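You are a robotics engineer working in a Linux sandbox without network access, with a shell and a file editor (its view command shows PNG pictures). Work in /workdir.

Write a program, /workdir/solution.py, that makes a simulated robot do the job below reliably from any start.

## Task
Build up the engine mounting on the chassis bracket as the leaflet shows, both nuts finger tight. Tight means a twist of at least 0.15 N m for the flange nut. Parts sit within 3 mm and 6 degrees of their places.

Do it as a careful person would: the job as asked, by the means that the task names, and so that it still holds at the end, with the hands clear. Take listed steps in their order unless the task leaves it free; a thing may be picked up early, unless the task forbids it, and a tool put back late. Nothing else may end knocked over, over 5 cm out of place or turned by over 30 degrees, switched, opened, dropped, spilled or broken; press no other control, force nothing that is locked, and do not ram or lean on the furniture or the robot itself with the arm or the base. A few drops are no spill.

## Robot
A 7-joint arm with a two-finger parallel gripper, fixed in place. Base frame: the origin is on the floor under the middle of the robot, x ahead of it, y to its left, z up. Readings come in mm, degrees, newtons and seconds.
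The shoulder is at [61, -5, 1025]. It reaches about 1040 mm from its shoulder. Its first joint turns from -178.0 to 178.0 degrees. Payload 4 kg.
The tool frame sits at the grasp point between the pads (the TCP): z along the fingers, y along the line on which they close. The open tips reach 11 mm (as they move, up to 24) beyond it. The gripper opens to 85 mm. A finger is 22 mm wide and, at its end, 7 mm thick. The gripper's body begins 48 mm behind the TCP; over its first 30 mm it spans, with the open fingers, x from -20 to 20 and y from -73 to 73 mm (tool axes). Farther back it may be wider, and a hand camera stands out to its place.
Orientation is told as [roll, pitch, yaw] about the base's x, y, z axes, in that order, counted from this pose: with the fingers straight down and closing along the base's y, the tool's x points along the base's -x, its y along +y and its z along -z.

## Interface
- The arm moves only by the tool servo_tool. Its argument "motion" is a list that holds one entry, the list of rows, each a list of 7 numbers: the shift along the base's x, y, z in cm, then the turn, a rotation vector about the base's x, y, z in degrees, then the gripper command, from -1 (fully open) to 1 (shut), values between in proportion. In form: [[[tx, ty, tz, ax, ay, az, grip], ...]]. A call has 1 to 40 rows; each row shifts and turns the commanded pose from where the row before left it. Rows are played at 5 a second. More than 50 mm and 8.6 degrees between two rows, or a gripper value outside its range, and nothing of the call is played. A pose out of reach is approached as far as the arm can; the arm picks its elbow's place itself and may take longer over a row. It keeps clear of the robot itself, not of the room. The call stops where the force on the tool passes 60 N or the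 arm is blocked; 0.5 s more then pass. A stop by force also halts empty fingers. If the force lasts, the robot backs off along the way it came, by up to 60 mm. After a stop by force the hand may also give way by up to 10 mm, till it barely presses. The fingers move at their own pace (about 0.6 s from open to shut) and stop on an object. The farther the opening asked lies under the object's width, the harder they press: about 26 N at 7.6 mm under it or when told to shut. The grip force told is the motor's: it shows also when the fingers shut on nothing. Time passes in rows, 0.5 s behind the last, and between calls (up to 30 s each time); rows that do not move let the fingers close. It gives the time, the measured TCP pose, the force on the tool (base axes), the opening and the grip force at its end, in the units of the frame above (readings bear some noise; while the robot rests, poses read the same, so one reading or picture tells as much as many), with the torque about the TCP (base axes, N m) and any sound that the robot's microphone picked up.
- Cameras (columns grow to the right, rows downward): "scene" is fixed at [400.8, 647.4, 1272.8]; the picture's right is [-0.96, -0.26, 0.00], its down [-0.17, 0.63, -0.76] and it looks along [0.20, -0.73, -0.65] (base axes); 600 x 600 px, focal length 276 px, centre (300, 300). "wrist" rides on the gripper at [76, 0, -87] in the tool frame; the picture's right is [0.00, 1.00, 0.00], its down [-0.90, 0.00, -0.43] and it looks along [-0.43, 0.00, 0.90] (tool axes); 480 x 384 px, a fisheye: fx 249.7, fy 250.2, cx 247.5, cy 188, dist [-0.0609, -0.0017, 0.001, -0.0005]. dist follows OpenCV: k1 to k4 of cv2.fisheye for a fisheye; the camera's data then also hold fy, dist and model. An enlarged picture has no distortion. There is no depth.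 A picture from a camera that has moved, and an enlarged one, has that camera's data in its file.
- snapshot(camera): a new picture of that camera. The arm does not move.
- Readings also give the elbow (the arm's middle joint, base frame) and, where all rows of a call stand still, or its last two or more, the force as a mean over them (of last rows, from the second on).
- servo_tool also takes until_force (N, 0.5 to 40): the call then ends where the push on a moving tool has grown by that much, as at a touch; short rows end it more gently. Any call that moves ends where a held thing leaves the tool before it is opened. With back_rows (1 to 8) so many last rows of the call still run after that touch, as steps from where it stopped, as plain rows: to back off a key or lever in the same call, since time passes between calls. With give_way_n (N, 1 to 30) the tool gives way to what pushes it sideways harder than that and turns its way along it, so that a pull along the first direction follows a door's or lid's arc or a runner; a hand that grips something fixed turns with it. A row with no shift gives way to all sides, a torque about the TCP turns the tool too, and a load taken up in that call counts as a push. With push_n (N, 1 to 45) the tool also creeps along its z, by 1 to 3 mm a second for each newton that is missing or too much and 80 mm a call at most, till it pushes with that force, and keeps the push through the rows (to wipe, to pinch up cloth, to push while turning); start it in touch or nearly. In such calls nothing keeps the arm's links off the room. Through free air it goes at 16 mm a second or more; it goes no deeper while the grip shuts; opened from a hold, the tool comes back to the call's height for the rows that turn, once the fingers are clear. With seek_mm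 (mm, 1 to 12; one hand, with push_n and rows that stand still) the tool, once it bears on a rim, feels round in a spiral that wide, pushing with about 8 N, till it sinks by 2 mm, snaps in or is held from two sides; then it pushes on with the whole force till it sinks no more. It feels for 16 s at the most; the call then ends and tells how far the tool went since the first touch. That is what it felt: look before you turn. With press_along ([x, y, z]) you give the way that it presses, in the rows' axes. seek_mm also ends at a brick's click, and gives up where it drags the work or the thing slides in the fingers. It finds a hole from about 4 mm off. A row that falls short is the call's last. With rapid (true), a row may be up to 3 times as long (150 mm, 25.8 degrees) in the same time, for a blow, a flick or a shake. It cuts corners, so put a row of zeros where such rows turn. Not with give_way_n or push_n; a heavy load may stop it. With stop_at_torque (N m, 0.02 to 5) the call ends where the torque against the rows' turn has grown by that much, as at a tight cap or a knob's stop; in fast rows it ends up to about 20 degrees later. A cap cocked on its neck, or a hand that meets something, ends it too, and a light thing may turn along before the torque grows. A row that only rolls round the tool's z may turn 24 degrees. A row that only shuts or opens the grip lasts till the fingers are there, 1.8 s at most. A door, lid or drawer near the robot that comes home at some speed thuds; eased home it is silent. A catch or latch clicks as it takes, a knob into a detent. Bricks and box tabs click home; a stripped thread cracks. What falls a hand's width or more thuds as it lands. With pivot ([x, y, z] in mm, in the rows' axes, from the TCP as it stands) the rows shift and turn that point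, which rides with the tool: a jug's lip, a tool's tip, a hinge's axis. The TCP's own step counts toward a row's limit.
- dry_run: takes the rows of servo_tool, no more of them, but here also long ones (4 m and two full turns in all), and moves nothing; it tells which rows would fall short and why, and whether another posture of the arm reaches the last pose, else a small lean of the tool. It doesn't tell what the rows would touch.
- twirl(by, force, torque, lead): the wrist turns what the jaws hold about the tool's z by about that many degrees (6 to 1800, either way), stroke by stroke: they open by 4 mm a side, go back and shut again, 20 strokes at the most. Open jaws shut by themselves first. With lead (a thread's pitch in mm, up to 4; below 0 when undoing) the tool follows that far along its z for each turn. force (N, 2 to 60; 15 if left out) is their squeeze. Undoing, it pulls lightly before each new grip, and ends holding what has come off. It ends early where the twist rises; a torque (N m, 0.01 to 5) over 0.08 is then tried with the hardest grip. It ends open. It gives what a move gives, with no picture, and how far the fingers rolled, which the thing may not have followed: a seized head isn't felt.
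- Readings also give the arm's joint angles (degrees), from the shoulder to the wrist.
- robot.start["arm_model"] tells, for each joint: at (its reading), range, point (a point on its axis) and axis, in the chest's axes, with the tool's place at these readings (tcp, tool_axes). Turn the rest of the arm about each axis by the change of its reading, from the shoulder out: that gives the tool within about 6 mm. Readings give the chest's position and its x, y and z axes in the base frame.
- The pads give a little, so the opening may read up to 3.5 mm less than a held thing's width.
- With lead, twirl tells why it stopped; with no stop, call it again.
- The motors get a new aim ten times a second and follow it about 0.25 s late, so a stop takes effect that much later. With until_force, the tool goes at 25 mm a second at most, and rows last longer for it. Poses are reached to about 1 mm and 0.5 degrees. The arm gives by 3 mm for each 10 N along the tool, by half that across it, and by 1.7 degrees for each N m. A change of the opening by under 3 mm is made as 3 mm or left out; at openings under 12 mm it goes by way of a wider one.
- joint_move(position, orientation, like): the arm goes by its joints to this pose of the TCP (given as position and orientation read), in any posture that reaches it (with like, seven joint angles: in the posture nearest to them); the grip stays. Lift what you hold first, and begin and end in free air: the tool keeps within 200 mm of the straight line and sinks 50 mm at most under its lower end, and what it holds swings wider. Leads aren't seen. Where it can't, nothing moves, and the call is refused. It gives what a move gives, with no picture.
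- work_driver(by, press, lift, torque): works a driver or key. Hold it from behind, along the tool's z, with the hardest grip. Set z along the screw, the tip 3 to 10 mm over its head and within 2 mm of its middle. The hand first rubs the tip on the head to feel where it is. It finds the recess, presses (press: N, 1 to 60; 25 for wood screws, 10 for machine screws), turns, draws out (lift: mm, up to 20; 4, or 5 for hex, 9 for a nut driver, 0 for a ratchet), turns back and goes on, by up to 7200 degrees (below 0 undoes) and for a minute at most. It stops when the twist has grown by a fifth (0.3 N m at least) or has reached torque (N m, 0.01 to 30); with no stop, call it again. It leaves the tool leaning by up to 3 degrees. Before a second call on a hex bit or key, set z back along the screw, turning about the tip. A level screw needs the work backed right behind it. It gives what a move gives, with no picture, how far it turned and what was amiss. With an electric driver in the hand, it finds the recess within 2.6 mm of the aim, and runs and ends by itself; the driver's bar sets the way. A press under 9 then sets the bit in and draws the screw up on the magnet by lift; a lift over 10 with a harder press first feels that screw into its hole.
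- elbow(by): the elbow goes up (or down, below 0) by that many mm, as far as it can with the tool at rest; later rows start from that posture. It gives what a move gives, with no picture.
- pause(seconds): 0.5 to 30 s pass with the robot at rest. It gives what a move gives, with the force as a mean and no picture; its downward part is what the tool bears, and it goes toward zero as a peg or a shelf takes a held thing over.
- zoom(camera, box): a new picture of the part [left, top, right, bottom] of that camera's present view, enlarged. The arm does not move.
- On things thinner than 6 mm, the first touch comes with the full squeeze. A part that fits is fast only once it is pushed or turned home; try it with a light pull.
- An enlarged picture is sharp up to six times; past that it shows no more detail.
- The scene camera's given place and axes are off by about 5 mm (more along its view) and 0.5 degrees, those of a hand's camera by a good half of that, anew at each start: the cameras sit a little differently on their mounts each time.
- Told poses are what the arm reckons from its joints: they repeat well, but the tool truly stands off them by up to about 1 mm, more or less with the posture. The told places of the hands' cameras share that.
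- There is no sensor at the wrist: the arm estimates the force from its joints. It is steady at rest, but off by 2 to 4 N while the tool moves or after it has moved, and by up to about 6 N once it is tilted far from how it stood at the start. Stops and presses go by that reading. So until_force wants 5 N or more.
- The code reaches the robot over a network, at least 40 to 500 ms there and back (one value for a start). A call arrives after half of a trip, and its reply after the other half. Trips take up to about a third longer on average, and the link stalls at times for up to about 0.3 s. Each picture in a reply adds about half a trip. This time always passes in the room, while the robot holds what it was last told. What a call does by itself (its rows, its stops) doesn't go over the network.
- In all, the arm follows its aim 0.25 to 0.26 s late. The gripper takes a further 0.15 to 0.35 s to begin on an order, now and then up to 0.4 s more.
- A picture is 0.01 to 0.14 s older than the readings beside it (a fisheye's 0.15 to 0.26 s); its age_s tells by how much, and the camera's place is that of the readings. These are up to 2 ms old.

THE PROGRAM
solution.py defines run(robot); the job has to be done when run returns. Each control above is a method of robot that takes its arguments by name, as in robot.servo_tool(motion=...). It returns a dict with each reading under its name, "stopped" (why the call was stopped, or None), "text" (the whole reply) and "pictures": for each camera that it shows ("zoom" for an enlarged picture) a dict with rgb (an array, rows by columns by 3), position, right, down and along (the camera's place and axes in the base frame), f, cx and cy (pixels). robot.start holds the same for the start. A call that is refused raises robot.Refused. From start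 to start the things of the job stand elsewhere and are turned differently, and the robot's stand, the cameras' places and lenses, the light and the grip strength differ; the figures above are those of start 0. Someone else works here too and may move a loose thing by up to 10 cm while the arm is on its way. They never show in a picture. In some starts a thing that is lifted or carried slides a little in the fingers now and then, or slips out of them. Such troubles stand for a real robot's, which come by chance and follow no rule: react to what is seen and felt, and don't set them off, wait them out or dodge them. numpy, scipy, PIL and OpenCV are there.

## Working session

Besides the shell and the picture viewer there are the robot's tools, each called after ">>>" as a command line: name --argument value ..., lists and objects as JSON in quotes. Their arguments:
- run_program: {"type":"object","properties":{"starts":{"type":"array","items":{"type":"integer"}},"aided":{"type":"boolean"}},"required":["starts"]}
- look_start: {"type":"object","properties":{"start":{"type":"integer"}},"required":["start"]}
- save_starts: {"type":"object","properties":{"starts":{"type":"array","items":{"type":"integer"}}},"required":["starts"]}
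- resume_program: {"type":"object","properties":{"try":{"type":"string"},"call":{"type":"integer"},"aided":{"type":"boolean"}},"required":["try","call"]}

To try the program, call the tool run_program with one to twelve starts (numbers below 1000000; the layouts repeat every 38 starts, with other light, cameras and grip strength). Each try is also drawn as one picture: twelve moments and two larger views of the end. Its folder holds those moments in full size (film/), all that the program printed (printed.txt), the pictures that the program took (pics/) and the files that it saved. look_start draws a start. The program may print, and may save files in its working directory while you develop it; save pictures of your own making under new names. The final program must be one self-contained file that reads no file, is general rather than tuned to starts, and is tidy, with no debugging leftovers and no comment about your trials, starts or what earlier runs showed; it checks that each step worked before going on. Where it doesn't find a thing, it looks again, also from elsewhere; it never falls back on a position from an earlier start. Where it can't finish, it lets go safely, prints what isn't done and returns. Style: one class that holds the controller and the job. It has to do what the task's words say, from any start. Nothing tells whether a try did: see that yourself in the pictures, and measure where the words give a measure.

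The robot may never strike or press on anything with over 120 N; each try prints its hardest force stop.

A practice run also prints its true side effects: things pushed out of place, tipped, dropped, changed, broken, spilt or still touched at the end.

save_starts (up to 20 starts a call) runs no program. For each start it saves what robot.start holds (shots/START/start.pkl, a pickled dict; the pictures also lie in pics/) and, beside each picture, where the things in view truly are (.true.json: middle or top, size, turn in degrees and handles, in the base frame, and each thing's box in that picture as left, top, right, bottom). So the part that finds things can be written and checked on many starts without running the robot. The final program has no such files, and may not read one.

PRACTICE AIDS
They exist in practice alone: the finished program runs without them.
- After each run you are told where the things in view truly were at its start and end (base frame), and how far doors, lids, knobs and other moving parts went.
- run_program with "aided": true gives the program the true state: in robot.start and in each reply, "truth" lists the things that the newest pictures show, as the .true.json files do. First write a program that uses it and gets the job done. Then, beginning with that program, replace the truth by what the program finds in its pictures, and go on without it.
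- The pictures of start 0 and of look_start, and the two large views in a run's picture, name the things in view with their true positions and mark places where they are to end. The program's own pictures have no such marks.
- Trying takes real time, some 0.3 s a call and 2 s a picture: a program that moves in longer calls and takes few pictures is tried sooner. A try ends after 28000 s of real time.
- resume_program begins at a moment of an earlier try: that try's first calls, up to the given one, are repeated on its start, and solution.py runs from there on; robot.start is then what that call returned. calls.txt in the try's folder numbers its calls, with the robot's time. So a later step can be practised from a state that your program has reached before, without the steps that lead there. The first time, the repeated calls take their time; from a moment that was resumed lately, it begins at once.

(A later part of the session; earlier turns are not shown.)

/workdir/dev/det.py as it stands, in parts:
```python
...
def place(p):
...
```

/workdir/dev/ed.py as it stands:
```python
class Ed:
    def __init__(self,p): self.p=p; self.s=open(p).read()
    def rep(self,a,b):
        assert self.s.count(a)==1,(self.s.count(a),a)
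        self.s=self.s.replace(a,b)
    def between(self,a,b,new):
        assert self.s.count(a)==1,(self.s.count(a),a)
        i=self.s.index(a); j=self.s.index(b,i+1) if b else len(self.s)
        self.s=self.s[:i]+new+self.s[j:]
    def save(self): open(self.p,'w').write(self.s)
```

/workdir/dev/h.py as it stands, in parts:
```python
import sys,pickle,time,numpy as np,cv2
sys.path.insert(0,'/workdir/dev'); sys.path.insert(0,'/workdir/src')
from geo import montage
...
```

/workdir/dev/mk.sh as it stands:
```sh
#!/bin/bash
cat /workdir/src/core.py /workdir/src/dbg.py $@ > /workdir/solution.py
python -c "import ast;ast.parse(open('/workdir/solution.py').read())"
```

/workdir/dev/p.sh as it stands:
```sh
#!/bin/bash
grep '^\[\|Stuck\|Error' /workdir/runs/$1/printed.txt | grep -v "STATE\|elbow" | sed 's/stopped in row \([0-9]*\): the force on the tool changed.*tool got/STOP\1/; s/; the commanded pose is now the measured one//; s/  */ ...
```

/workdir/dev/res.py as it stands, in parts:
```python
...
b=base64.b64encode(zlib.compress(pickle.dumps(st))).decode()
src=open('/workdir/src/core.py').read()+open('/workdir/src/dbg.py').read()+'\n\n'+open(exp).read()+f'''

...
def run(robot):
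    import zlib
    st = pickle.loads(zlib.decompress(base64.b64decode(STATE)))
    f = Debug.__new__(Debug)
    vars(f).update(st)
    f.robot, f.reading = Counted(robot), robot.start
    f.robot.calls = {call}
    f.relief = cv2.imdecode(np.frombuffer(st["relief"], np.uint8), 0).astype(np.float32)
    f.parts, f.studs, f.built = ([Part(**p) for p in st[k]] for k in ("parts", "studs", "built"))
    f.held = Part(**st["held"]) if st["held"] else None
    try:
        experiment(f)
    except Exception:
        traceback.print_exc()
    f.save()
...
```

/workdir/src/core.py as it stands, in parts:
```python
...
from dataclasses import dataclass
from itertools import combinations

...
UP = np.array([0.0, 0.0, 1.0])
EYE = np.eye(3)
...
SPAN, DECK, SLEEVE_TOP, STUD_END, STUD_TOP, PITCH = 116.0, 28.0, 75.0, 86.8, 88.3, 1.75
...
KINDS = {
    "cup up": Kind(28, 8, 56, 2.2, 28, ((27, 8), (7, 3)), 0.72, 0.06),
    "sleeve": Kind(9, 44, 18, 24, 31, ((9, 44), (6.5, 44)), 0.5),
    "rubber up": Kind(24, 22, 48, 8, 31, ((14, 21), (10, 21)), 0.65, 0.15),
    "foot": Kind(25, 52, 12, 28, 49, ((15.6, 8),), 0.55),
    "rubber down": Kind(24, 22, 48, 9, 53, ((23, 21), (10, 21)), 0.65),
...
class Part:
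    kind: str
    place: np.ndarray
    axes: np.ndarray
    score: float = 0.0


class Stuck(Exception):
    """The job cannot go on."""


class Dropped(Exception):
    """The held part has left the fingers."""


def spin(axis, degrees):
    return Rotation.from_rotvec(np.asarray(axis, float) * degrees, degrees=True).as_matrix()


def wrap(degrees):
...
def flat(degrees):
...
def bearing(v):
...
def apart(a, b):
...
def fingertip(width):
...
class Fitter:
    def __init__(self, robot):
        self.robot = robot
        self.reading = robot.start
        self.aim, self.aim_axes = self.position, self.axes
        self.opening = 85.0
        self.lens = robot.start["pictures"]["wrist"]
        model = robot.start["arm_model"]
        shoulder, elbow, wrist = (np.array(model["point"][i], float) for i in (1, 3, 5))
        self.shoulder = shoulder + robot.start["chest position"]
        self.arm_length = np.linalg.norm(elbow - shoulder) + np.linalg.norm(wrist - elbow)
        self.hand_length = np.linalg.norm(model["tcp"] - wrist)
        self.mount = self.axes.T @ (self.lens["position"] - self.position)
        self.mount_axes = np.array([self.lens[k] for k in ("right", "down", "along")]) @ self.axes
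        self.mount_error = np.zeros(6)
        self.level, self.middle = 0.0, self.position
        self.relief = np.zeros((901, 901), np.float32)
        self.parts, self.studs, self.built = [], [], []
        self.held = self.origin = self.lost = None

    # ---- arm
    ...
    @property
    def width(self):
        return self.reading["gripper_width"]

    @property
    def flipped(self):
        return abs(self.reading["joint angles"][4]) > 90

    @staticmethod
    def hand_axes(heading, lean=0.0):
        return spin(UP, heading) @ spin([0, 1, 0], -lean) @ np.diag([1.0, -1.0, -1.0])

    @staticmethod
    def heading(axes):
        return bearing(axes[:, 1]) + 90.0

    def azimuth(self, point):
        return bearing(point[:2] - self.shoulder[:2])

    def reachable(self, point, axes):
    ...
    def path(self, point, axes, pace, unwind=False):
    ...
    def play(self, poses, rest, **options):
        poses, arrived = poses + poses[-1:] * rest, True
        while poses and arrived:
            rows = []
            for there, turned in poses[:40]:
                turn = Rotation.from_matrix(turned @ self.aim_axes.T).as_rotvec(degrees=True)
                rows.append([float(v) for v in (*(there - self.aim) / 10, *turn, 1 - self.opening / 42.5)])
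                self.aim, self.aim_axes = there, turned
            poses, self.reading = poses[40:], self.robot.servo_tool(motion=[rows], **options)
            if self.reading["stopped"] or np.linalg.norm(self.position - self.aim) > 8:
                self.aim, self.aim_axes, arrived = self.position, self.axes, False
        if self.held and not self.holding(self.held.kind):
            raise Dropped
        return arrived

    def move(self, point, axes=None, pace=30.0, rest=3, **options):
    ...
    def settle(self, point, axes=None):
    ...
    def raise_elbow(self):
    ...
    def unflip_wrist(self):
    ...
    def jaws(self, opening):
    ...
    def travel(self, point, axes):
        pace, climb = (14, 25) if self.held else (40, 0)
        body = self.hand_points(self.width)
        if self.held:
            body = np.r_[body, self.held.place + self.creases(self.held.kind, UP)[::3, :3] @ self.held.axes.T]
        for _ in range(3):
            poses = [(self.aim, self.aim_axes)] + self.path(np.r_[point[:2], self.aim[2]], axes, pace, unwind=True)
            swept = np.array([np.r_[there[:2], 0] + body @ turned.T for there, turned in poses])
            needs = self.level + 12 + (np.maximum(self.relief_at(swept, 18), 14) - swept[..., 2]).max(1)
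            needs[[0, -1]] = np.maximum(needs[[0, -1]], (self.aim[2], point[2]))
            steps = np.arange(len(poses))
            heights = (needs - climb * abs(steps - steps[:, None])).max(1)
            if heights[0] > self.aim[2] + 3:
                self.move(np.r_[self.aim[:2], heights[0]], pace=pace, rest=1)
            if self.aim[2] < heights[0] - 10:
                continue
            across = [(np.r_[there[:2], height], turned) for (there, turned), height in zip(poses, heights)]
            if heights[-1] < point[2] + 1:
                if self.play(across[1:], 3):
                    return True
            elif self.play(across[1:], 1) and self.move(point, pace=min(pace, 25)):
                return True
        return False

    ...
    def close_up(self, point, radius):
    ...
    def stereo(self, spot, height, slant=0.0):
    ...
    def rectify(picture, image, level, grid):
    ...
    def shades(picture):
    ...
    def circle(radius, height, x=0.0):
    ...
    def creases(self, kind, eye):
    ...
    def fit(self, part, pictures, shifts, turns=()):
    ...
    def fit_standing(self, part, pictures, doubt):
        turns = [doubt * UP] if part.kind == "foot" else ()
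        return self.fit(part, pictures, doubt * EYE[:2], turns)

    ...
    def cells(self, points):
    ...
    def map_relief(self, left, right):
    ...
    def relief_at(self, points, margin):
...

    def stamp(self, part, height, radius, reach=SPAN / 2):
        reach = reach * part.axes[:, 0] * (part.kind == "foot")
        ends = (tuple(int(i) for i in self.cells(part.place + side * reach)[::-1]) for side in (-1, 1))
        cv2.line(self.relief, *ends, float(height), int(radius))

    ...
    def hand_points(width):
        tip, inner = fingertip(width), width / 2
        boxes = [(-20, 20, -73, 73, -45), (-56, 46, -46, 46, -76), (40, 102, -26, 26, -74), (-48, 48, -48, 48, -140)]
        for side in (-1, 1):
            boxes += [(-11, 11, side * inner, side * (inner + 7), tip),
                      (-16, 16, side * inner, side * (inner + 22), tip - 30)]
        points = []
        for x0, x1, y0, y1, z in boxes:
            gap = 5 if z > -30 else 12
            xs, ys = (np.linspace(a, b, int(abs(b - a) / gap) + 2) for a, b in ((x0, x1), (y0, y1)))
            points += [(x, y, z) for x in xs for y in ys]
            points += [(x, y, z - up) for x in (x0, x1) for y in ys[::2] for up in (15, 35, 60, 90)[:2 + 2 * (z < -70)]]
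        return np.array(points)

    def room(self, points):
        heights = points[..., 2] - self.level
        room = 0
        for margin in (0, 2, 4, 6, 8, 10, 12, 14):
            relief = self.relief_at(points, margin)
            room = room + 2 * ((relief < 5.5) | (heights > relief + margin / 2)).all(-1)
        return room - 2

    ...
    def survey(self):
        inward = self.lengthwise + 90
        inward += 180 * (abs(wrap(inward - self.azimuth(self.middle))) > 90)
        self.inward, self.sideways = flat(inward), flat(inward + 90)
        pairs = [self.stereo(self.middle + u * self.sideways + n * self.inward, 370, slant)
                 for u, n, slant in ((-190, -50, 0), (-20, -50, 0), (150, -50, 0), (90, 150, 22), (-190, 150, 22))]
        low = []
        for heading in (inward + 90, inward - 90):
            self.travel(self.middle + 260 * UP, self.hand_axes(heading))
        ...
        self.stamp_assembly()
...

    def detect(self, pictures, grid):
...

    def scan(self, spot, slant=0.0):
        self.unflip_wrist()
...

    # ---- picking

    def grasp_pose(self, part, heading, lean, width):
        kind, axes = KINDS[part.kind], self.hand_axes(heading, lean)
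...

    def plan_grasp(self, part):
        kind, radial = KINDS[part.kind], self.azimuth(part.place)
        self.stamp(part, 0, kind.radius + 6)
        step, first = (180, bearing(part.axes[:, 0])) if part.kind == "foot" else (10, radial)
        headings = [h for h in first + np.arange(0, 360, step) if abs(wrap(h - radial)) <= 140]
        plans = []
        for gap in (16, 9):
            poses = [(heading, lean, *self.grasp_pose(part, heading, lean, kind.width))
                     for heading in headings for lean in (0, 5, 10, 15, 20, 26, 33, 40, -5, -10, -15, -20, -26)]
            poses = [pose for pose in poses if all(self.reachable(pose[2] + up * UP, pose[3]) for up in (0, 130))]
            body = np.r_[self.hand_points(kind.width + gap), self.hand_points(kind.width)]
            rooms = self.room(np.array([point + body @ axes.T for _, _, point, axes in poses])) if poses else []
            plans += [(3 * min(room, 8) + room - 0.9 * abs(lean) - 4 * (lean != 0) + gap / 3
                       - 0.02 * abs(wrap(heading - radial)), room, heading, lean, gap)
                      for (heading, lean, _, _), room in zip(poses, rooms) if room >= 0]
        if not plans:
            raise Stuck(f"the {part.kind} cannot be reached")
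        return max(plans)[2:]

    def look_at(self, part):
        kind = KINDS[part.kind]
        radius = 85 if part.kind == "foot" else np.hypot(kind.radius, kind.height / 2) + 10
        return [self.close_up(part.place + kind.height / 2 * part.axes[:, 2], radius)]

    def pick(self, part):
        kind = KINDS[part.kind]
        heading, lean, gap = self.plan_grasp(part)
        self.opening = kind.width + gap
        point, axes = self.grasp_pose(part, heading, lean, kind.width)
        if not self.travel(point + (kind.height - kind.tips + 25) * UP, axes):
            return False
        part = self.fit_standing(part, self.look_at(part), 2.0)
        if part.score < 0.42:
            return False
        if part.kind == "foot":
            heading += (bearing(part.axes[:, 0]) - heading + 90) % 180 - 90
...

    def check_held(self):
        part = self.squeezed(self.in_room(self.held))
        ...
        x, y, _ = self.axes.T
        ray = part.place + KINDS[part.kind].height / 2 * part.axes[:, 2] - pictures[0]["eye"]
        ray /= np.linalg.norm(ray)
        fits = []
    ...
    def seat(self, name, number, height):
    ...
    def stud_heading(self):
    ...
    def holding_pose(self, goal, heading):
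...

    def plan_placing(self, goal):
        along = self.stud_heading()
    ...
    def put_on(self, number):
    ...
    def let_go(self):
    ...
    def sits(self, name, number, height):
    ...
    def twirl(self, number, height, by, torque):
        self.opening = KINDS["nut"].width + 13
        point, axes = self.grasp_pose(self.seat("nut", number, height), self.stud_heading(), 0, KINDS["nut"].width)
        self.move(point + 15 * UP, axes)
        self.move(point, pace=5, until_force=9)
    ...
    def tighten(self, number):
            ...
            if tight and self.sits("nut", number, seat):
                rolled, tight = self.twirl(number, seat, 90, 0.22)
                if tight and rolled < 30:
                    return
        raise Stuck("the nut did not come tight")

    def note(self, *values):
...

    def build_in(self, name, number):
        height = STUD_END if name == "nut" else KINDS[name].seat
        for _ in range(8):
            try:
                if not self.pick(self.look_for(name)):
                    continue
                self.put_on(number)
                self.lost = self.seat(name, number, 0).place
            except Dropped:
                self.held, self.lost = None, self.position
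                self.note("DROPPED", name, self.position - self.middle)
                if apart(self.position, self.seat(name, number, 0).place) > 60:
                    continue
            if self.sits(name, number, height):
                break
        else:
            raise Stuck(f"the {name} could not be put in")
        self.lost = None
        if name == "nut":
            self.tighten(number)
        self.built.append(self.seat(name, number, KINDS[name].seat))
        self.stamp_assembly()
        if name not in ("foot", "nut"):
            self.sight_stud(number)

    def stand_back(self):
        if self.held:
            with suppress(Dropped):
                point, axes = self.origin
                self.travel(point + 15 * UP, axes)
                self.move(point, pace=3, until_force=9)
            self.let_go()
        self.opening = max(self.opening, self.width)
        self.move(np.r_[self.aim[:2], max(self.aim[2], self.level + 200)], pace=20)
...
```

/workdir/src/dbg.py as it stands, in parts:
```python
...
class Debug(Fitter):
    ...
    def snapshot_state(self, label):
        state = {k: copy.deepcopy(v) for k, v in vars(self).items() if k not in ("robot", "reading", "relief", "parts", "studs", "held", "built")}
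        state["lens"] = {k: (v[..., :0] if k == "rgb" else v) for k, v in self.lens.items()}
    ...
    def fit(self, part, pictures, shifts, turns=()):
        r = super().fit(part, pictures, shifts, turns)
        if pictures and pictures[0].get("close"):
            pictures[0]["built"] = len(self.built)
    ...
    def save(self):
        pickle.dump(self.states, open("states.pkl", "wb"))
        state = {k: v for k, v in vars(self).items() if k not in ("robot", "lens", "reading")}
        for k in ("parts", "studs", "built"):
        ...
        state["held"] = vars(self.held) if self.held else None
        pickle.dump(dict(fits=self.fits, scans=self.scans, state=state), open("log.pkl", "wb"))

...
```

```bash
cd /workdir && python dev/an.py 020; dev/p.sh 020_start0 250 | tail -32; dev/p.sh 020_start9 200 | tail -32
```

```text
== 020_start0 grip 25.8 plans 2 scans 11 bracket ['0.72']
   [148] DROPPED cup up [-76.21 -18.4 93.57]
   [287] FAIL no cup up was found
   ['DROPPED cup up [-76. -18. 94.]', 'FAIL no cup up was found']
   twirl 
== 020_start1 grip 24.6 plans 13 scans 14 bracket ['0.75']
   [224] plan sleeve [569.41 -58.15 719.61] reach 508 twist 40 (26, 16)
   [275] unflip [1.4, 48.3, -46.3, 86.0, -142.3, -62.1, 78.9]
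   [620] fit49 rubber down 0.3 shift [ 0.49 0.38 -0.18] turn [0. 0. 0.] w 45.6
   twirl 3.21 None 720.0 | 3.81 None 720.0 | 1.11 T 374.0 | 0.51 T 22.0 | 2.71 None 720.0 | 3.01 None 720.0 | 0.91 T 339.0 | -0.39 T 2.0
== 020_start10 grip 38.1 plans 13 scans 16 bracket ['0.69']
   [243] plan sleeve [829.96 47.39 719.58] reach 769 twist -50 (33, 16)
   [264] placing 15.0 lean 32.9
   twirl 3.18 None 720.0 | 3.68 None 720.0 | 1.68 T 391.0 | -0.02 T 0.0 | 2.68 None 720.0 | 2.38 None 720.0 | 0.98 T 365.0 | 0.18 T 12.0
== 020_start12 grip 30.3 plans 13 scans 14 bracket ['0.69']
   [179] plan cup up [929.23 -3.29 719.89] reach 865 twist -30 (40, 16)
   [264] placing 15.0 lean 0.2
   [321] placing 30.0 lean 5.1
   [612] plan rubber down [677.74 -82.39 719.89] reach 619 twist 60 (26, 16)
   [628] fit49 rubber down 0.48 shift [-0.08 -0.41 -0.04] turn [-0. -0. 0.] w 46.1
   [640] fit50 rubber down 0.73 shift [-1.44 0.24 2.07] turn [-0.14 -0.92 0. ] w 46.1
   [1092] plan nut [861.06 58.4 719.89] reach 800 twist -20 (26, 16)
   twirl 2.99 None 720.0 | 3.09 None 720.0 | 2.19 T 365.0 | -0.11 T 22.0 | 1.99 None 720.0 | 1.99 None 720.0 | 0.09 T 365.0 | -0.51 T 12.0
== 020_start13 grip 28.1 plans 14 scans 17 bracket ['0.71']
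   [141] plan cup up [777.42 82.95 719.69] reach 720 twist -70 (26, 9)
   [445] fit42 rubber down 0.46 shift [0.12 0.01 0. ] turn [ 0. 0. -0.] w 44.8
   [884] fit75 nut 0.1 shift [ 0.48 -2.09 0.09] turn [0. 0. 0.] w 37.2
   twirl 2.98 None 720.0 | 3.58 None 720.0 | 1.58 T 365.0 | -0.22 T 22.0 | 3.58 None 720.0 | 4.28 None 720.0 | 1.48 T 354.0 | 0.28 T 2.0
== 020_start2 grip 41.4 plans 13 scans 16 bracket ['0.63']
   [109] placing 15.0 lean 0.14
   [205] placing 30.0 lean 0.1
   [254] placing -30.0 lean 0.14
   [501] fit49 rubber down 0.44 shift [-0.4 -0.12 -0. ] turn [ 0. -0. -0.] w 45.6
   [519] gap 19.55 [0.1, 0.0, 0.7] STOP10
   twirl 3.03 None 720.0 | 2.93 None 720.0 | 2.23 T 374.0 | -0.17 T 0.0 | 3.83 None 720.0 | 3.43 None 720.0 | 1.03 T 365.0 | 0.23 T 1.0
== 020_start8 grip 39.4 plans 16 scans 19 bracket ['0.74']
   [289] placing 45.0 lean 10.0
   [429] DROPPED rubber up [ 72.97 -93.05 100.82]
   [767] DROPPED cup down [-191.63 128.05 37.92]
   [783] fit63 cup down 0.05 shift [ 0.94 -2.93 -0. ] turn [0. 0. 0.] w 71.1
   ['DROPPED rubber up [ 73. -93. 101.]', 'DROPPED cup down [-192. 128. 38.]', 'DONE']
   twirl 2.88 None 720.0 | 3.78 None 720.0 | 0.68 T 365.0 | -0.32 T 22.0 | 2.28 None 720.0 | 4.38 None 720.0 | 1.88 T 380.0 | -0.82 T 22.0
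== 020_start9 grip 25.3 plans 12 scans 21 bracket ['0.69']
   [545] fit43 foot 0.88 shift [ 0.16 -3.15 -0.01] turn [-0. 0. -0.16] w 12.1
   [671] fit62 rubber down 0.49 shift [-0.1 0.01 0.03] turn [ 0. -0. 0.] w 46.4
   [1331] FAIL the nut did not come tight
   ['FAIL the nut did not come tight']
   twirl 3.04 None 720.0 | 4.74 None 720.0 | 1.94 T 375.0 | -0.06 T 60.0 | -0.76 T 87.0 | -0.36 T 60.0 | -0.36 T 32.0 | -0.26 T 60.0 | -0.46 T 32.0 | 0.04 T 37.0 | 0.64 T 32.0 | -0.26 T 60.0 | -0.46 T 36.0 | 0.04 T 60.0
[93] detect cup_down(-244,0)0.96 cup_down(262,22)0.95 rubber_up(-158,10)0.88 cup_up(-132,-123)0.85 cup_up(160,-147)0.84 rubber_up(179,-31)0.83 rubber_down(238,-126)0.88 rubber_down(-256,-110)0.87 foot(17,-114)0.84 nut(4,105)0.77 nut(-282,66)0.75 slee
[93] level 719.13 [-1.31 -0.66 -2.17 0.01 -0.1 0.22] ([592.5, 164.5, 747.1], 0.74) ([510.4, 246.4, 747.1], 0.65)
[118] detect cup_up(160,-147)0.92 rubber_up(179,-31)0.83 cup_up(-132,-124)0.82 rubber_down(238,-126)0.87 foot(17,-114)0.79
[118] plan cup up [331.02 206.13 719.13] reach 343 twist 0 (0, 16)
[128] fit0 cup up 0.89 shift [-0.09 -0.21 -0. ]  w 71.9
[141] jaws 0 55.7 25.8 [-0.5, 1.0, -0.1]
[141] fit1 cup up 0.87 shift [ 0.09 -0.54 -0. ]  w 55.7
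[144] placing 0.0 lean 0.14
[148] DROPPED cup up [-76.21 -18.4 93.57]
[156] detect cup_down(262,22)0.93 cup_up(-132,-123)0.86 rubber_up(179,-31)0.83 rubber_down(-256,-111)0.85 rubber_down(239,-126)0.82 rubber_up(-157,7)0.65 foot(18,-114)0.71
[167] detect cup_up(-132,-123)0.94 rubber_up(-158,10)0.86 rubber_down(-256,-110)0.84 nut(4,105)0.71
[167] plan cup up [557.42 20.64 719.13] reach 498 twist 0 (0, 16)
[176] fit2 cup up 0.88 shift [-0.09 -0.14 0. ]  w 71.9
[184] jaws 0 54.8 25.3 [-1.7, -1.0, 3.7]
[184] fit3 cup up 0.86 shift [ 0.35 -0.62 -0. ]  w 54.8
[186] placing 0.0 lean 0.1
[193] fit4 cup up 0.86 shift [-0.23 -0.41 -0.48] turn [ 0.67 -0.02 -0. ] w 53.9
[197] fit5 cup up 0.86 shift [-0.05 0.07 0.39] turn [ 0.16 0.11 -0. ] w 53.9
[204] gap 0.08 [-0.6, 0.1, 2.3] STOP26
[206] jaws 66.9 67.1 0.1 [-0.4, 0.2, 2.1]
[212] fit6 cup up 0.93 shift [ 0.14 0.31 -0.6 ]  w 70.0
[212] sits cup up 0 28 True
[212] fit7 stud 0.81 shift [ 0.04 -0.04 -0. ]  w 70.0
[222] detect rubber_up(-158,10)0.89 cup_down(262,22)0.91 rubber_up(179,-31)0.80 rubber_down(-256,-110)0.85 nut(5,106)0.77
[233] detect cup_down(-244,0)0.96 rubber_up(-158,10)0.83 rubber_down(-256,-110)0.89 nut(-282,66)0.74 sleeve(-100,157)0.79 nut(5,105)0.62
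[243] detect sleeve(-353,91)0.79 nut(-282,66)0.67
[255] detect 
[266] detect cup_down(-244,1)0.93 rubber_up(-158,10)0.84 nut(-282,66)0.77 sleeve(-100,157)0.72 nut(5,105)0.64 sleeve(-353,91)0.69
[277] detect cup_down(262,22)0.95 rubber_up(-158,10)0.85 nut(4,105)0.78 sleeve(-100,156)0.85
[287] detect rubber_up(179,-31)0.87 cup_down(262,22)0.93 rubber_down(238,-126)0.85 cup_down(57,-83)0.76 nut(4,105)0.69 sleeve(359,-58)0.54
[287] FAIL no cup up was found
['DROPPED cup up [-76. -18. 94.]', 'FAIL no cup up was found']
[851] gap 0.42 [2.2, -1.0, -0.2] STOP6
[853] jaws 33.3 33.5 0.1 [2.0, -1.3, -0.7]
[858] fit90 nut 0.75 shift [ 0.2 -0.22 -0.38]  w 70.6
[858] sits nut 0 86.8 True
[922] twirl 3.04 None 720.0 31.2
[991] twirl 4.74 None 720.0 29.2
[1043] twirl 1.94 the twist at the wrist rose to the torque asked for 375.0 29.6
[1048] fit91 nut 0.72 shift [ 0.28 -0.17 -0.1 ]  w 69.8
[1048] sits nut 0 78 True
[1068] twirl -0.06 the twist at the wrist rose to the torque asked for 60.0 33.1
[1100] twirl -0.76 the twist at the wrist rose to the torque asked for 87.0 33.5
[1106] fit92 nut 0.73 shift [ 0.42 -0.43 -0.28]  w 70.6
[1106] sits nut 0 78 True
[1131] twirl -0.36 the twist at the wrist rose to the torque asked for 60.0 33.1
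[1157] twirl -0.36 the twist at the wrist rose to the torque asked for 32.0 33.5
[1162] fit93 nut 0.72 shift [ 0.42 -0.39 -0.06]  w 71.0
[1162] sits nut 0 78 True
[1183] twirl -0.26 the twist at the wrist rose to the torque asked for 60.0 33.5
[1206] twirl -0.46 the twist at the wrist rose to the torque asked for 32.0 32.8
[1210] fit94 nut 0.72 shift [ 0.45 -0.04 0. ]  w 71.0
[1210] sits nut 0 78 True
[1229] twirl 0.04 the twist at the wrist rose to the torque asked for 37.0 33.1
[1255] twirl 0.64 the twist at the wrist rose to the torque asked for 32.0 33.5
[1260] fit95 nut 0.71 shift [ 0.55 -0.03 -0.06]  w 70.6
[1260] sits nut 0 78 True
[1281] twirl -0.26 the twist at the wrist rose to the torque asked for 60.0 33.1
[1302] twirl -0.46 the twist at the wrist rose to the torque asked for 36.0 33.5
[1308] fit96 nut 0.73 shift [ 0.51 -0.13 0.29]  w 70.6
[1308] sits nut 0 78 True
[1330] twirl 0.04 the twist at the wrist rose to the torque asked for 60.0 33.1
[1331] FAIL the nut did not come tight
['FAIL the nut did not come tight']
```

View /workdir/runs/020_start0/film.png

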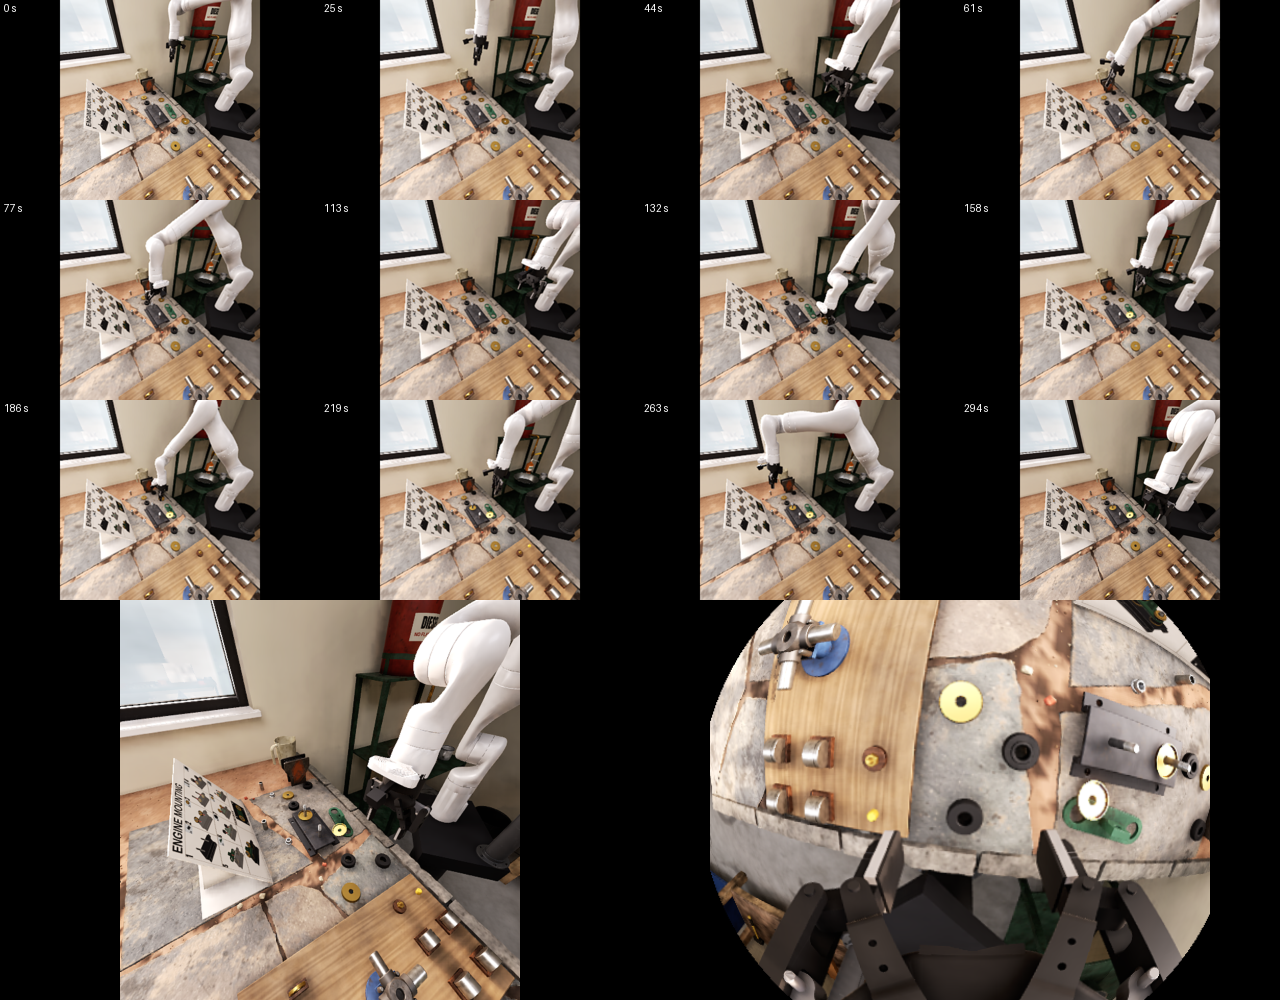

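```bash
cd /workdir && cp src/core.py dev/core_020.py && cat > /tmp/e3.py <<'EOF'
import sys; sys.path.insert(0,'/workdir/dev')
from ed import Ed
e=Ed('/workdir/src/core.py')
e.rep('''    axes: np.ndarray
    score: float = 0.0

''','''    axes: np.ndarray
    score: float = 0.0

    @property
    def centre(self):
        return self.place + KINDS[self.kind].height / 2 * self.axes[:, 2]

    @property
    def tilt(self):
        return float(np.degrees(np.arccos(np.clip(self.axes[2, 2], -1, 1))))

    def upended(self):
        return Part(self.kind, 2 * self.centre - self.place, self.axes @ np.diag([1.0, -1.0, -1.0]), self.score)

''')
e.rep('''        self.parts, self.studs, self.built = [], [], []
        self.held = self.origin = self.lost = None
''','''        self.parts, self.studs, self.built, self.views, self.spots = [], [], [], [], []
        self.held = self.origin = self.expected = None
        self.gauge = 0.0
''')
e.rep('if self.held and not self.holding(self.held.kind):','if self.held and not self.holding:')
e.rep('''            body = np.r_[body, self.held.place + self.creases(self.held.kind, UP)[::3, :3] @ self.held.axes.T]
''','''            body = np.r_[body, self.outline(self.held)]
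''')
e.rep('''    @staticmethod
    def behind_fingers''','''    def outline(self, part):
        return part.place + self.creases(part.kind, UP)[::3, :3] @ part.axes.T

    @staticmethod
    def behind_fingers''')
e.rep('''        turns = [doubt * UP] if part.kind == "foot" else ()
''','''        turns = [doubt * UP] if part.kind == "foot" or 45 < part.tilt < 135 else ()
''')
e.between('    def stamp(self','    @staticmethod\n    def hand_points','''    def stamp(self, points, height, margin=0):
        hull = cv2.convexHull(np.c_[self.cells(points)[::-1]].astype(np.int32))
        cv2.fillConvexPoly(self.relief, hull, float(height))
        if margin:
            cv2.polylines(self.relief, [hull], True, float(height), margin)

    def stamp_part(self, part):
        points = self.outline(part)
        heights = points[:, 2] - self.level
        if part.kind == "foot":
            lug = heights > heights.max() - 15
            self.stamp(points, heights[~lug].max())
            self.stamp(points[lug], heights.max(), 2)
        else:
            self.stamp(points, heights.max(), 3 * (part.kind in ("stud", "sleeve")))

    def stamp_assembly(self):
        bracket = self.seat("foot", 0, 0)
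        for half, height in (((103, 62), 4), ((100, 40), DECK)):
            corners = [(x * half[0], y * half[1], 0) for x in (-1, 1) for y in (-1, 1)]
            self.stamp(bracket.place + corners @ bracket.axes.T, height)
        for part in self.built + self.studs:
            self.stamp_part(part)

''')
e.rep('''            room = room + 2 * ((relief < 5.5) | (heights > relief + margin / 2)).all(-1)
''','''            room = room + 2 * (heights > np.where(relief < 5.5, -1, relief + margin / 2)).all(-1)
''')
e.rep('''        pairs = [self.stereo(self.middle + u * self.sideways + n * self.inward, 370, slant)
                 for u, n, slant in ((-190, -50, 0), (-20, -50, 0), (150, -50, 0), (90, 150, 22), (-190, 150, 22))]
''','''        stands = [(self.middle + u * self.sideways + n * self.inward, 370, slant)
                  for u, n, slant in ((-190, -50, 0), (-20, -50, 0), (150, -50, 0), (90, 150, 22), (-190, 150, 22))]
        pairs = [self.stereo(*stand) for stand in stands]
        self.views = list(zip(stands, pairs))
''')
e.between('    def scan(self','    # ---- picking','''    def scan(self, stand):
        self.unflip_wrist()
        spot, (left, right) = stand[0], self.stereo(*stand)
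        self.raise_elbow()
        self.map_relief(left, right)
        found = self.detect(left + right, self.grid(spot, (300, 170), 1.0, self.azimuth(spot) + 90))
        self.parts = found + [part for part in self.parts if apart(part.place, spot) > 90
                              and all(apart(part.place, other.place) > 15 for other in found)]
        for part in self.parts:
            if part.kind == "sleeve":
                self.stamp_part(part)
        self.stamp_assembly()
        return found, (left, right)

    def look_for(self, name):
        stops = [self.middle + u * self.sideways + n * self.inward
                 for u, n in ((0, -60), (-250, -60), (-460, -100), (-460, 120), (-200, 130), (100, 130), (270, 0))]
        while True:
            known = [part for part in self.parts if part.kind == name]
            if known:
                spot = min(known, key=lambda part: apart(part.place, self.shoulder)).place
            elif stops:
                spot = stops.pop(0)
            else:
                raise Stuck(f"no {name} was found")
            stand = (np.r_[spot[:2], self.level], 330, 0)
            found, pair = self.scan(stand)
            near = [part for part in found if part.kind == name and apart(part.place, spot) < 130]
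            if near:
                self.views[5:] = [(stand, pair)]
                return min(near, key=lambda part: apart(part.place, spot))

    def changes(self, before, after, radius):
        eye, heights = after[0][0]["eye"], np.arange(4, 90, 5.0)
        grid = self.grid(eye + 100 * flat(self.azimuth(eye)), (440, 260), 0.5, self.azimuth(eye) + 90)
        fine = self.grid(eye + 100 * flat(self.azimuth(eye)), (440, 260), 1.0, self.azimuth(eye) + 90)
        sides = []
        for pictures in zip(before, after):
            change = np.zeros(fine[2][::-1], np.float32)
            for tiles in zip(*pictures):
                (old, seen), (new, shown) = (self.rectify(tile, self.shades(tile), self.level, fine) for tile in tiles)
                new -= cv2.medianBlur(np.clip(100 * (new - old) + 128, 0, 255).astype(np.uint8), 121) / 100 - 1.28
                step = np.maximum(new - cv2.dilate(old, None), cv2.erode(old, None) - new).max(2)
                change = np.maximum(change, np.clip(step - 0.04, 0, 0.2) * 5 * (seen & shown)).astype(np.float32)
            sides.append((change, np.linalg.solve(fine[0][:, :2], pictures[1][0]["eye"][:2] - fine[0][:, 2])))
        scores = []
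        for height in heights:
            k = 1 / (1 - height / (eye[2] - self.level))
            lifted = [cv2.warpAffine(change, np.c_[2 * k * np.eye(2), (1 - k) * foot], grid[2], flags=cv2.WARP_INVERSE_MAP | cv2.INTER_LINEAR)
                      for change, foot in sides]
            scores.append(cv2.GaussianBlur(np.minimum(*lifted), (0, 0), radius / 3))
        self.debug = sides, scores
        scores, found = np.array(scores), []
        while len(found) < 6 and scores.max() > 0.05:
            level, row, column = np.unravel_index(np.argmax(scores), scores.shape)
            spot = np.r_[grid[0] @ (column, row, 1), self.level + heights[level]]
            found.append((spot, scores.max()))
            for score, height in zip(scores, heights):
                along = eye + (spot - eye) * (eye[2] - self.level - height) / (eye[2] - spot[2])
                cell = np.linalg.solve(grid[0][:, :2], along[:2] - grid[0][:, 2])
                cv2.circle(score, tuple(int(v) for v in cell), int(0.7 * radius) + 4, 0.0, -1)
        return found

    def views_of(self, spot, radius):
        heading, pictures = self.azimuth(spot), []
        self.opening, axes = 85.0, self.hand_axes(heading, 20)
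        body = self.hand_points(self.opening) @ axes.T
        for across, back in ((0, 20), (130, 40), (0, 150), (-130, 40)):
            point = spot + across * flat(heading + 90) - back * flat(heading) + 250 * UP - axes @ self.mount
            point[2] += max(0, (self.level + 25 + self.relief_at(point + body, 24) - (point + body)[:, 2]).max())
            self.travel(point, axes)
            pictures.append(self.close_up(spot, radius))
        return pictures

    def examine(self, name, spot):
        kind = KINDS[name]
        pictures = self.views_of(spot, 110 if name == "foot" else np.hypot(kind.radius, kind.height / 2) + 25)
        return self.find_pose(name, spot, pictures)

    def find_pose(self, name, spot, pictures):
        kind = KINDS[name]
        if name == "foot":
            attitudes = [spin(UP, heading) for heading in range(0, 180, 10)]
        else:
            attitudes = [spin(UP, heading) @ spin(EYE[1], tilt) for tilt in np.linspace(0, 180, 9)[:5 if name == "sleeve" else 9]
                         for heading in np.linspace(0, 360, int(1 + 16 * np.sin(np.radians(tilt))), endpoint=False)]
        found = [self.fit(Part(name, spot - kind.height / 2 * axes[:, 2], axes), pictures[:1], 7 * EYE[:2], [4 * UP])
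                 for axes in attitudes]
        ray = (pictures[0]["eye"] - spot) / np.linalg.norm(pictures[0]["eye"] - spot)
        for keep, doubt in ((10, 1.0), (3, 0.4)):
            found.sort(key=lambda part: -part.score)
            found = [self.fit(part, pictures, doubt * np.array([EYE[0], EYE[1], 7 * ray]),
                              8 * doubt * part.axes.T[:3 if name == "foot" else 2]) for part in found[:keep]]
        best = max(found, key=lambda part: part.score)
        return best.upended() if name == "sleeve" and best.tilt > 90 else best

    def suspects(self, name):
        kind = KINDS[name]
        if self.expected is not None:
            yield self.expected
        for stand, before in self.views[::-1]:
            radius = 60 if name == "foot" else max(kind.radius, kind.height / 2.5)
            for spot, _ in self.changes(before, self.scan(stand)[1], radius):
                yield spot

    def find_fallen(self, name):
        tried = []
        for spot in self.suspects(name):
            if all(apart(spot, other) > 15 for other in tried):
                tried.append(spot)
                part = self.examine(name, spot)
                if part.score > 0.55 and all(np.linalg.norm(part.centre - other.centre) > 4 for other in self.built):
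                    return part
        raise Stuck(f"the fallen {name} was not found")

''')
e.between('    def grasp_pose(self','    def check_held','''    def grasp_pose(self, stand, tips, width, heading, lean=0.0):
        axes = self.hand_axes(heading, lean)
        corner = 8 * np.sign(lean) * min(abs(lean) / 15, 1) * (tips < 6)
        lowest = 8 * np.sin(np.radians(abs(lean))) + corner * np.sin(np.radians(-lean))
        point = (tips + lowest) * UP - axes @ (-corner, 0, fingertip(width))
        return stand.place + stand.axes @ point, stand.axes @ axes

    def grips(self, part):
        kind = KINDS[part.kind]
        if part.kind == "foot":
            return [(part, kind.tips, kind.width, heading) for heading in (0, 180)]
        if not 45 < part.tilt < 135:
            return [(part.upended() if part.tilt > 90 else part, kind.tips, kind.width, heading) for heading in range(0, 360, 10)]
        stand = Part(part.kind, np.r_[part.centre[:2], self.outline(part)[:, 2].min()], spin(UP, bearing(part.axes[:, 2])))
        return [(stand, tips, width, heading) for tips in ((2.5, 5.5) if kind.radius < 20 else (12,))
                for width, heading in ((kind.width, 0), (kind.height, 90), (kind.width, 180), (kind.height, 270))]

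    def righting(self, name, axis):
        axis = -axis if name == "sleeve" and axis[2] > 0 else axis
        lean = np.clip(np.degrees(np.arctan2(axis[0], -axis[2])), -42, 50)
        return lean, np.degrees(np.arccos(np.clip(self.hand_axes(0, lean)[2] @ axis, -1, 1)))

    def plan_grasp(self, part):
        outline, radial = self.outline(part), self.azimuth(part.place)
        self.stamp(outline, outline[:, 2].min() - self.level - 2, 6)
        for other in self.parts:
            if 15 < apart(other.place, part.place) < 130 and other.score > 0.7:
                self.stamp_part(other)
        self.stamp_assembly()
        leans = (0, 5, 10, 15, 20, 26, 33, 40, -5, -10, -15, -20, -26) + (48, 55) * (part.tilt > 45)
        plans, bodies = [], []
        for (stand, tips, width, heading), lean, gap in product(self.grips(part), leans, (16, 9)):
            point, axes = self.grasp_pose(stand, tips, width, heading, lean)
            twist = abs(wrap(self.heading(axes) - radial))
            if twist <= 140 and axes[2, 2] < -0.55 and axes[2, 0] > -0.6 and all(
                    self.reachable(point + up * UP, axes) for up in (0, 130)):
                cost = 0.9 * abs(lean) + 4 * (lean != 0)
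                if part.tilt > 45:
                    cost = 0.6 * self.righting(part.kind, part.axes[:, 2] @ axes)[1] + 0.1 * abs(lean) + tips
                plans.append((gap / 3 - cost - 0.02 * twist, point, axes, width, gap))
                bodies.append(point + np.r_[self.hand_points(width + gap), self.hand_points(width)] @ axes.T)
        rooms = self.room(np.array(bodies)) if plans else []
        plans = [(plan[0] + 3 * min(room, 8) + room, *plan[1:]) for plan, room in zip(plans, rooms) if room >= 0]
        if not plans:
            raise Stuck(f"the {part.kind} cannot be reached")
        return max(plans, key=lambda plan: plan[0])[1:]

    def look_at(self, part):
        kind = KINDS[part.kind]
        radius = 85 if part.kind == "foot" else np.hypot(kind.radius, kind.height / 2) + 10
        return [self.close_up(part.centre, radius)]

    def pick(self, part):
        point, axes, self.gauge, gap = self.plan_grasp(part)
        self.opening = self.gauge + gap
        rise = self.outline(part)[:, 2].max() + 25 - (point + self.hand_points(self.gauge) @ axes.T)[:, 2].min()
        if not self.travel(point + rise * UP, axes):
            return False
        seen = self.fit_standing(part, self.look_at(part), 2.0)
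        if seen.score < 0.42:
            return False
        turn = seen.axes @ part.axes.T
        point, axes = seen.place + turn @ (point - part.place), turn @ axes
        self.move(np.r_[point[:2], self.aim[2] - 10], axes, rest=1)
        if self.move(point, pace=5, until_force=9):
            self.settle(point)
            self.jaws(self.gauge - 5 if "rubber" in part.kind else 0)
            if self.holding:
                self.held = self.in_hand(self.fit_standing(self.squeezed(seen), self.look_at(seen), 1.0))
                self.parts = [other for other in self.parts if apart(other.place, seen.place) > 15]
                self.origin = self.aim, self.aim_axes
                if abs(seen.place[2] - self.level) < 1:
                    self.spots.append(seen.place)
                self.move(self.aim + 15 * UP, pace=8, rest=1)
                return True
            self.jaws(self.gauge + gap)
        self.move(self.aim + 50 * UP)
        return False

    def squeezed(self, part):
        ratio = min((self.width + 0.6) / self.gauge, 1.0) if "rubber" in part.kind else 1.0
        across = self.axes[:, 1]
        return Part(part.kind, part.place, (EYE + (ratio - 1) * np.outer(across, across)) @ part.axes)

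    def in_hand(self, part):
        left, _, right = np.linalg.svd(part.axes)
        return Part(part.kind, (part.place - self.position) @ self.axes, self.axes.T @ left @ right, part.score)

    def in_room(self, part):
        return Part(part.kind, self.position + self.axes @ part.place, self.axes @ part.axes, part.score)

    @property
    def holding(self):
        return self.reading["grip_force"] > 1.5 and abs(self.width - self.gauge) < 7

    def stand_up(self):
        self.move(self.aim + 10 * UP)
        self.check_held()
        held = self.held
        best = self.righting(held.kind, held.axes[:, 2])[0] * (abs(held.axes[1, 2]) < 0.7)
        body = np.r_[self.outline(held), self.hand_points(self.width + 13)]
        plans = []
        for spot, twist, share in product(self.spots, range(-135, 136, 15), (1.0, 0.8, 0.5)):
            axes = self.hand_axes(self.azimuth(spot) + twist, share * best)
            point = np.r_[(spot - axes @ held.centre)[:2], self.level - (body @ axes.T)[:, 2].min()]
            if all(self.reachable(point + up * UP, axes) for up in (0, 60)):
                outward = axes @ held.axes[:, 2] @ flat(self.azimuth(spot))
                plans.append((-0.7 * (1 - share) * abs(best) - 0.02 * abs(twist) - 4 * outward, point, axes))
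        if not plans:
            raise Stuck(f"there is no room to stand the {held.kind} up")
        points = np.array([point for _, point, _ in plans])
        rooms = self.room(np.array([point + body @ axes.T for _, point, axes in plans]))
        merits = [plan[0] for plan in plans] + 3 * np.minimum(rooms, 8) + rooms - 0.05 * self.relief_at(points, 90)
        _, point, axes = plans[np.argmax(merits)]
        self.origin = point, axes
        self.set_down()

    def set_down(self):
        point, axes = self.origin
        self.travel(point + 15 * UP, axes)
        self.move(point - 3 * UP, pace=2, until_force=6)
        self.expected = self.in_room(self.held).centre
        self.let_go()

''')
e.rep('''        ray = part.place + KINDS[part.kind].height / 2 * part.axes[:, 2] - pictures[0]["eye"]
''','''        ray = part.centre - pictures[0]["eye"]
''')
e.rep('''        point, axes = self.grasp_pose(self.seat("nut", number, height), self.stud_heading(), 0, KINDS["nut"].width)
''','''        stand = Part("nut", self.seat("nut", number, height).place, EYE)
        point, axes = self.grasp_pose(stand, KINDS["nut"].tips, KINDS["nut"].width, self.stud_heading())
''')
e.rep('''                rolled, tight = self.twirl(number, seat, 90, 0.22)
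                if tight and rolled < 30:
                    return
''','''                if self.twirl(number, seat, 120, 0.22)[1]:
                    return
''')
e.between('    def build_in(self','        if name == "nut":\n            self.tighten','''    def build_in(self, name, number):
        height = STUD_END if name == "nut" else KINDS[name].seat
        goal, lost = self.seat(name, number, height), False
        for _ in range(12):
            part = self.find_fallen(name) if lost else self.look_for(name)
            if np.linalg.norm(part.centre - goal.centre) < 2.5 and part.tilt < 5:
                break
            self.expected = part.centre
            try:
                if not self.pick(part):
                    continue
                lost, self.expected = True, None
                if part.tilt > 45:
                    self.stand_up()
                    continue
                self.put_on(number)
            except Dropped:
                lost, self.held, self.expected = True, None, None
                self.note("DROPPED", name, self.position - self.middle)
                if apart(self.position, goal.place) > 60:
                    continue
            if self.sits(name, number, height):
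                break
        else:
            raise Stuck(f"the {name} could not be put in")
''')
e.rep('''            with suppress(Dropped):
                point, axes = self.origin
                self.travel(point + 15 * UP, axes)
                self.move(point, pace=3, until_force=9)
            self.let_go()
''','''            with suppress(Dropped):
                self.set_down()
            self.held = None
''')
e.rep("from itertools import combinations","from itertools import combinations, product")
e.rep('''    @staticmethod
    def hand_points(width):''','''    @staticmethod
    @lru_cache
    def hand_points(width):''')
e.rep("from itertools import","from functools import lru_cache\nfrom itertools import")
e.rep('''            gap = 5 if z > -30 else 12
            xs, ys = (np.linspace(a, b, int(abs(b - a) / gap) + 2)''','''            gap = 5 if z > -30 else 12
            xs, ys = (np.linspace(a, b, int(round(abs(b - a)) / gap) + 2)''')
e.save()
e=Ed('/workdir/src/dbg.py')
e.between('    def plan_grasp(self','    def plan_placing','''    def plan_grasp(self, part):
        r = super().plan_grasp(part)
        self.note("plan", part.kind, part.place, "tilt", part.tilt, "reach", round(apart(part.place, self.shoulder)), "twist", round(wrap(self.heading(r[1]) - self.azimuth(part.place))),
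                  (round(float(np.degrees(np.arcsin(r[1][2, 0])))), *r[2:]))
        return r

    exams, diffs = [], []

    def truth(self, name):
        word = {"c": "cup washer", "r": "rubber cushion", "s": "sleeve", "n": "flange nut", "f": "engine arm"}[name[0]]
        return [{k: v for k, v in t.items() if k not in ("box", "size")} for t in self.robot.snapshot(camera="wrist").get("truth", []) if word in str(t.get("name"))] if "truth" in self.reading else []

    def find_pose(self, name, spot, pictures):
        self.quiet, t = True, time.time()
        r = super().find_pose(name, spot, pictures)
        self.quiet = False
        truth = self.truth(name)
        self.note(f"exam{len(self.exams)}", name, spot, "->", r.centre, "tilt", r.tilt, "score", r.score, "cpu", time.time() - t, *[t for t in truth if apart(t["centre"], r.centre) < 60])
        self.exams.append((name, spot, pictures, vars(r), truth, len(self.built)))
        return r

    def changes(self, before, after, radius):
        r = super().changes(before, after, radius)
        self.note(f"changes{len(self.diffs)}", *[np.r_[a, 100 * b].round() for a, b in r])
        self.diffs.append((before, after, radius))
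        self.debug = None
        return r

    def set_down(self):
        self.note("set_down", self.origin[0], "lean", np.degrees(np.arcsin(self.origin[1][2, 0])), "tilt", np.degrees(np.arccos((self.origin[1] @ self.held.axes)[2, 2])))
        super().set_down()

    quiet = False

''')
e.rep('if pictures and pictures[0].get("close"):','if pictures and pictures[0].get("close") and not self.quiet:')
e.rep('("robot", "reading", "relief", "parts", "studs", "held", "built")}','("robot", "reading", "relief", "parts", "studs", "held", "built", "views")}')
e.rep('not in ("robot", "lens", "reading")}','not in ("robot", "lens", "reading", "views")}')
e.rep('dict(fits=self.fits, scans=self.scans, state=state)','dict(fits=self.fits, scans=self.scans, state=state, exams=self.exams, diffs=self.diffs)')
e.save()
e=Ed('/workdir/dev/res.py')
e.rep('''    vars(f).update(st)
''','''    vars(f).update(dict(views=[], spots=[], expected=None, origin=None, gauge=0.0))
    vars(f).update(st)
''')
e.save()
EOF
python /tmp/e3.py && dev/mk.sh && grep STATE runs/020_start0/printed.txt runs/020_start10/printed.txt | head -12; grep -h "'centre'" runs/01*/printed.txt | head -2 | cut -c1-600
```

```text
runs/020_start0/printed.txt:[93] STATE 65 look_for cup up
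runs/020_start0/printed.txt:[144] STATE 86 before put_on cup up
runs/020_start0/printed.txt:[148] STATE 88 look_for cup up
runs/020_start0/printed.txt:[186] STATE 114 before put_on cup up
runs/020_start0/printed.txt:[212] STATE 128 look_for cup up
runs/020_start10/printed.txt:[67] STATE 65 look_for cup up
runs/020_start10/printed.txt:[112] STATE 86 before put_on cup up
runs/020_start10/printed.txt:[134] STATE 100 look_for cup up
runs/020_start10/printed.txt:[160] STATE 120 before put_on cup up
runs/020_start10/printed.txt:[191] STATE 141 look_for sleeve
runs/020_start10/printed.txt:[218] STATE 162 before put_on sleeve
runs/020_start10/printed.txt:[236] STATE 173 look_for sleeve
[{'name': 'cup washer', 'centre': [585.0, -137.0, 752.0], 'size': [56.0, 56.0, 8.0], 'yaw': -177.0, 'tilt': 0, 'foot_top_z': [748.0, 756.0]}, {'name': 'rubber cushion', 'centre': [585.0, -253.0, 762.0], 'size': [48.0, 48.0, 22.0], 'yaw': 9.0, 'tilt': 0, 'foot_top_z': [751.0, 773.0]}, {'name': 'cup washer', 'centre': [584.0, -253.0, 794.0], 'size': [56.0, 56.0, 8.0], 'yaw': -106.0, 'tilt': 180, 'foot_top_z': [790.0, 798.0]}, {'name': 'cup washer', 'centre': [585.0, -254.0, 752.0], 'size': [56.0, 56.0, 8.0], 'yaw': 115.0, 'tilt': 0, 'foot_top_z': [748.0, 756.0]}, {'name': 'rubber cushion', 'cent
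[('flange nut', {'centre': [585.0, -253.0, 810.0], 'size': [25.0, 25.0, 14.0], 'yaw': 12.0, 'tilt': 0, 'foot_top_z': [803.0, 817.0]}), ('flange nut', {'centre': [515.0, -421.0, 727.0], 'size': [25.0, 25.0, 14.0], 'yaw': 71.0, 'tilt': 0, 'foot_top_z': [720.0, 734.0]})]
```

```bash
cd /workdir && cat > exp/drop_lib.py <<'EOF'
def trial(f, name, u, n, height, lean, twist=0):
    f.note("TRIAL", name, u, n, height, lean)
    try:
        for _ in range(3):
            if f.pick(f.look_for(name)):
                break
        home = f.spots[-1]
        spot = f.middle + u * f.sideways + n * f.inward + height * UP
        axes = f.hand_axes(f.azimuth(spot) + twist, lean)
        f.travel(spot - axes @ f.held.centre, axes)
        f.held = None
        f.jaws(85)
    except Dropped:
        f.note("DROPPED", name, f.position - f.middle)
        f.held = None
    f.expected = None
    try:
        for _ in range(7):
            part = f.find_fallen(name)
            f.expected = part.centre
            try:
                if not f.pick(part):
                    continue
                f.expected = None
                if part.tilt > 45:
                    f.stand_up()
                    continue
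                f.move(f.aim + 10 * UP)
                f.check_held()
                f.origin = f.holding_pose(f.spots[0] if name == "zzz" else home, f.azimuth(home))
                f.set_down()
                f.parts.append(Part(name, home, EYE))
                f.summary.append(f"ok {name}")
                return
            except Dropped:
                f.note("DROPPED", name, f.position - f.middle)
                f.held = f.expected = None
        f.summary.append(f"too many {name}")
    except Stuck as e:
        f.note("FAIL", str(e))
EOF
cat exp/drop_lib.py > exp/drop1.py; cat >> exp/drop1.py <<'EOF'


def experiment(f):
    trial(f, "sleeve", 130, -40, 55, 30)
    trial(f, "cup up", 0, -10, 60, 0)
    trial(f, "nut", 130, -40, 50, 45)
    trial(f, "rubber up", 0, -42, 80, 0)
    print(f.summary)
EOF
python dev/res.py 020_start10 65 exp/drop1.py; dev/p.sh 020_start10 400 | head -4
```

```text
[9] bracket 725.6 0.69 136.0 [581.52 241.22]
[67] detect cup_up(155,-52)0.91 cup_down(-237,-42)0.96 cup_down(237,15)0.96 rubber_up(-160,-35)0.87 cup_up(-147,-134)0.87 rubber_up(47,125)0.84 rubber_down(-267,-138)0.88 rubber_down(247,-123)0.87 foot(6,-139)0.85 nut(-229,23)0.81 sleeve(-314,33)0.75 nut(210,238)0.67 sleeve(-174,114)0.70
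[67] level 719.58 [ 0.13 -0.21 1.37 0.02 0.27 -0. ] ([628.1, 199.5, 747.6], 0.76) ([546.1, 281.5, 747.6], 0.69)
[91] detect cup_up(155,-52)0.97 cup_down(237,15)0.96 rubber_down(248,-123)0.88 foot(6,-139)0.82 nut(64,-121)0.50
```

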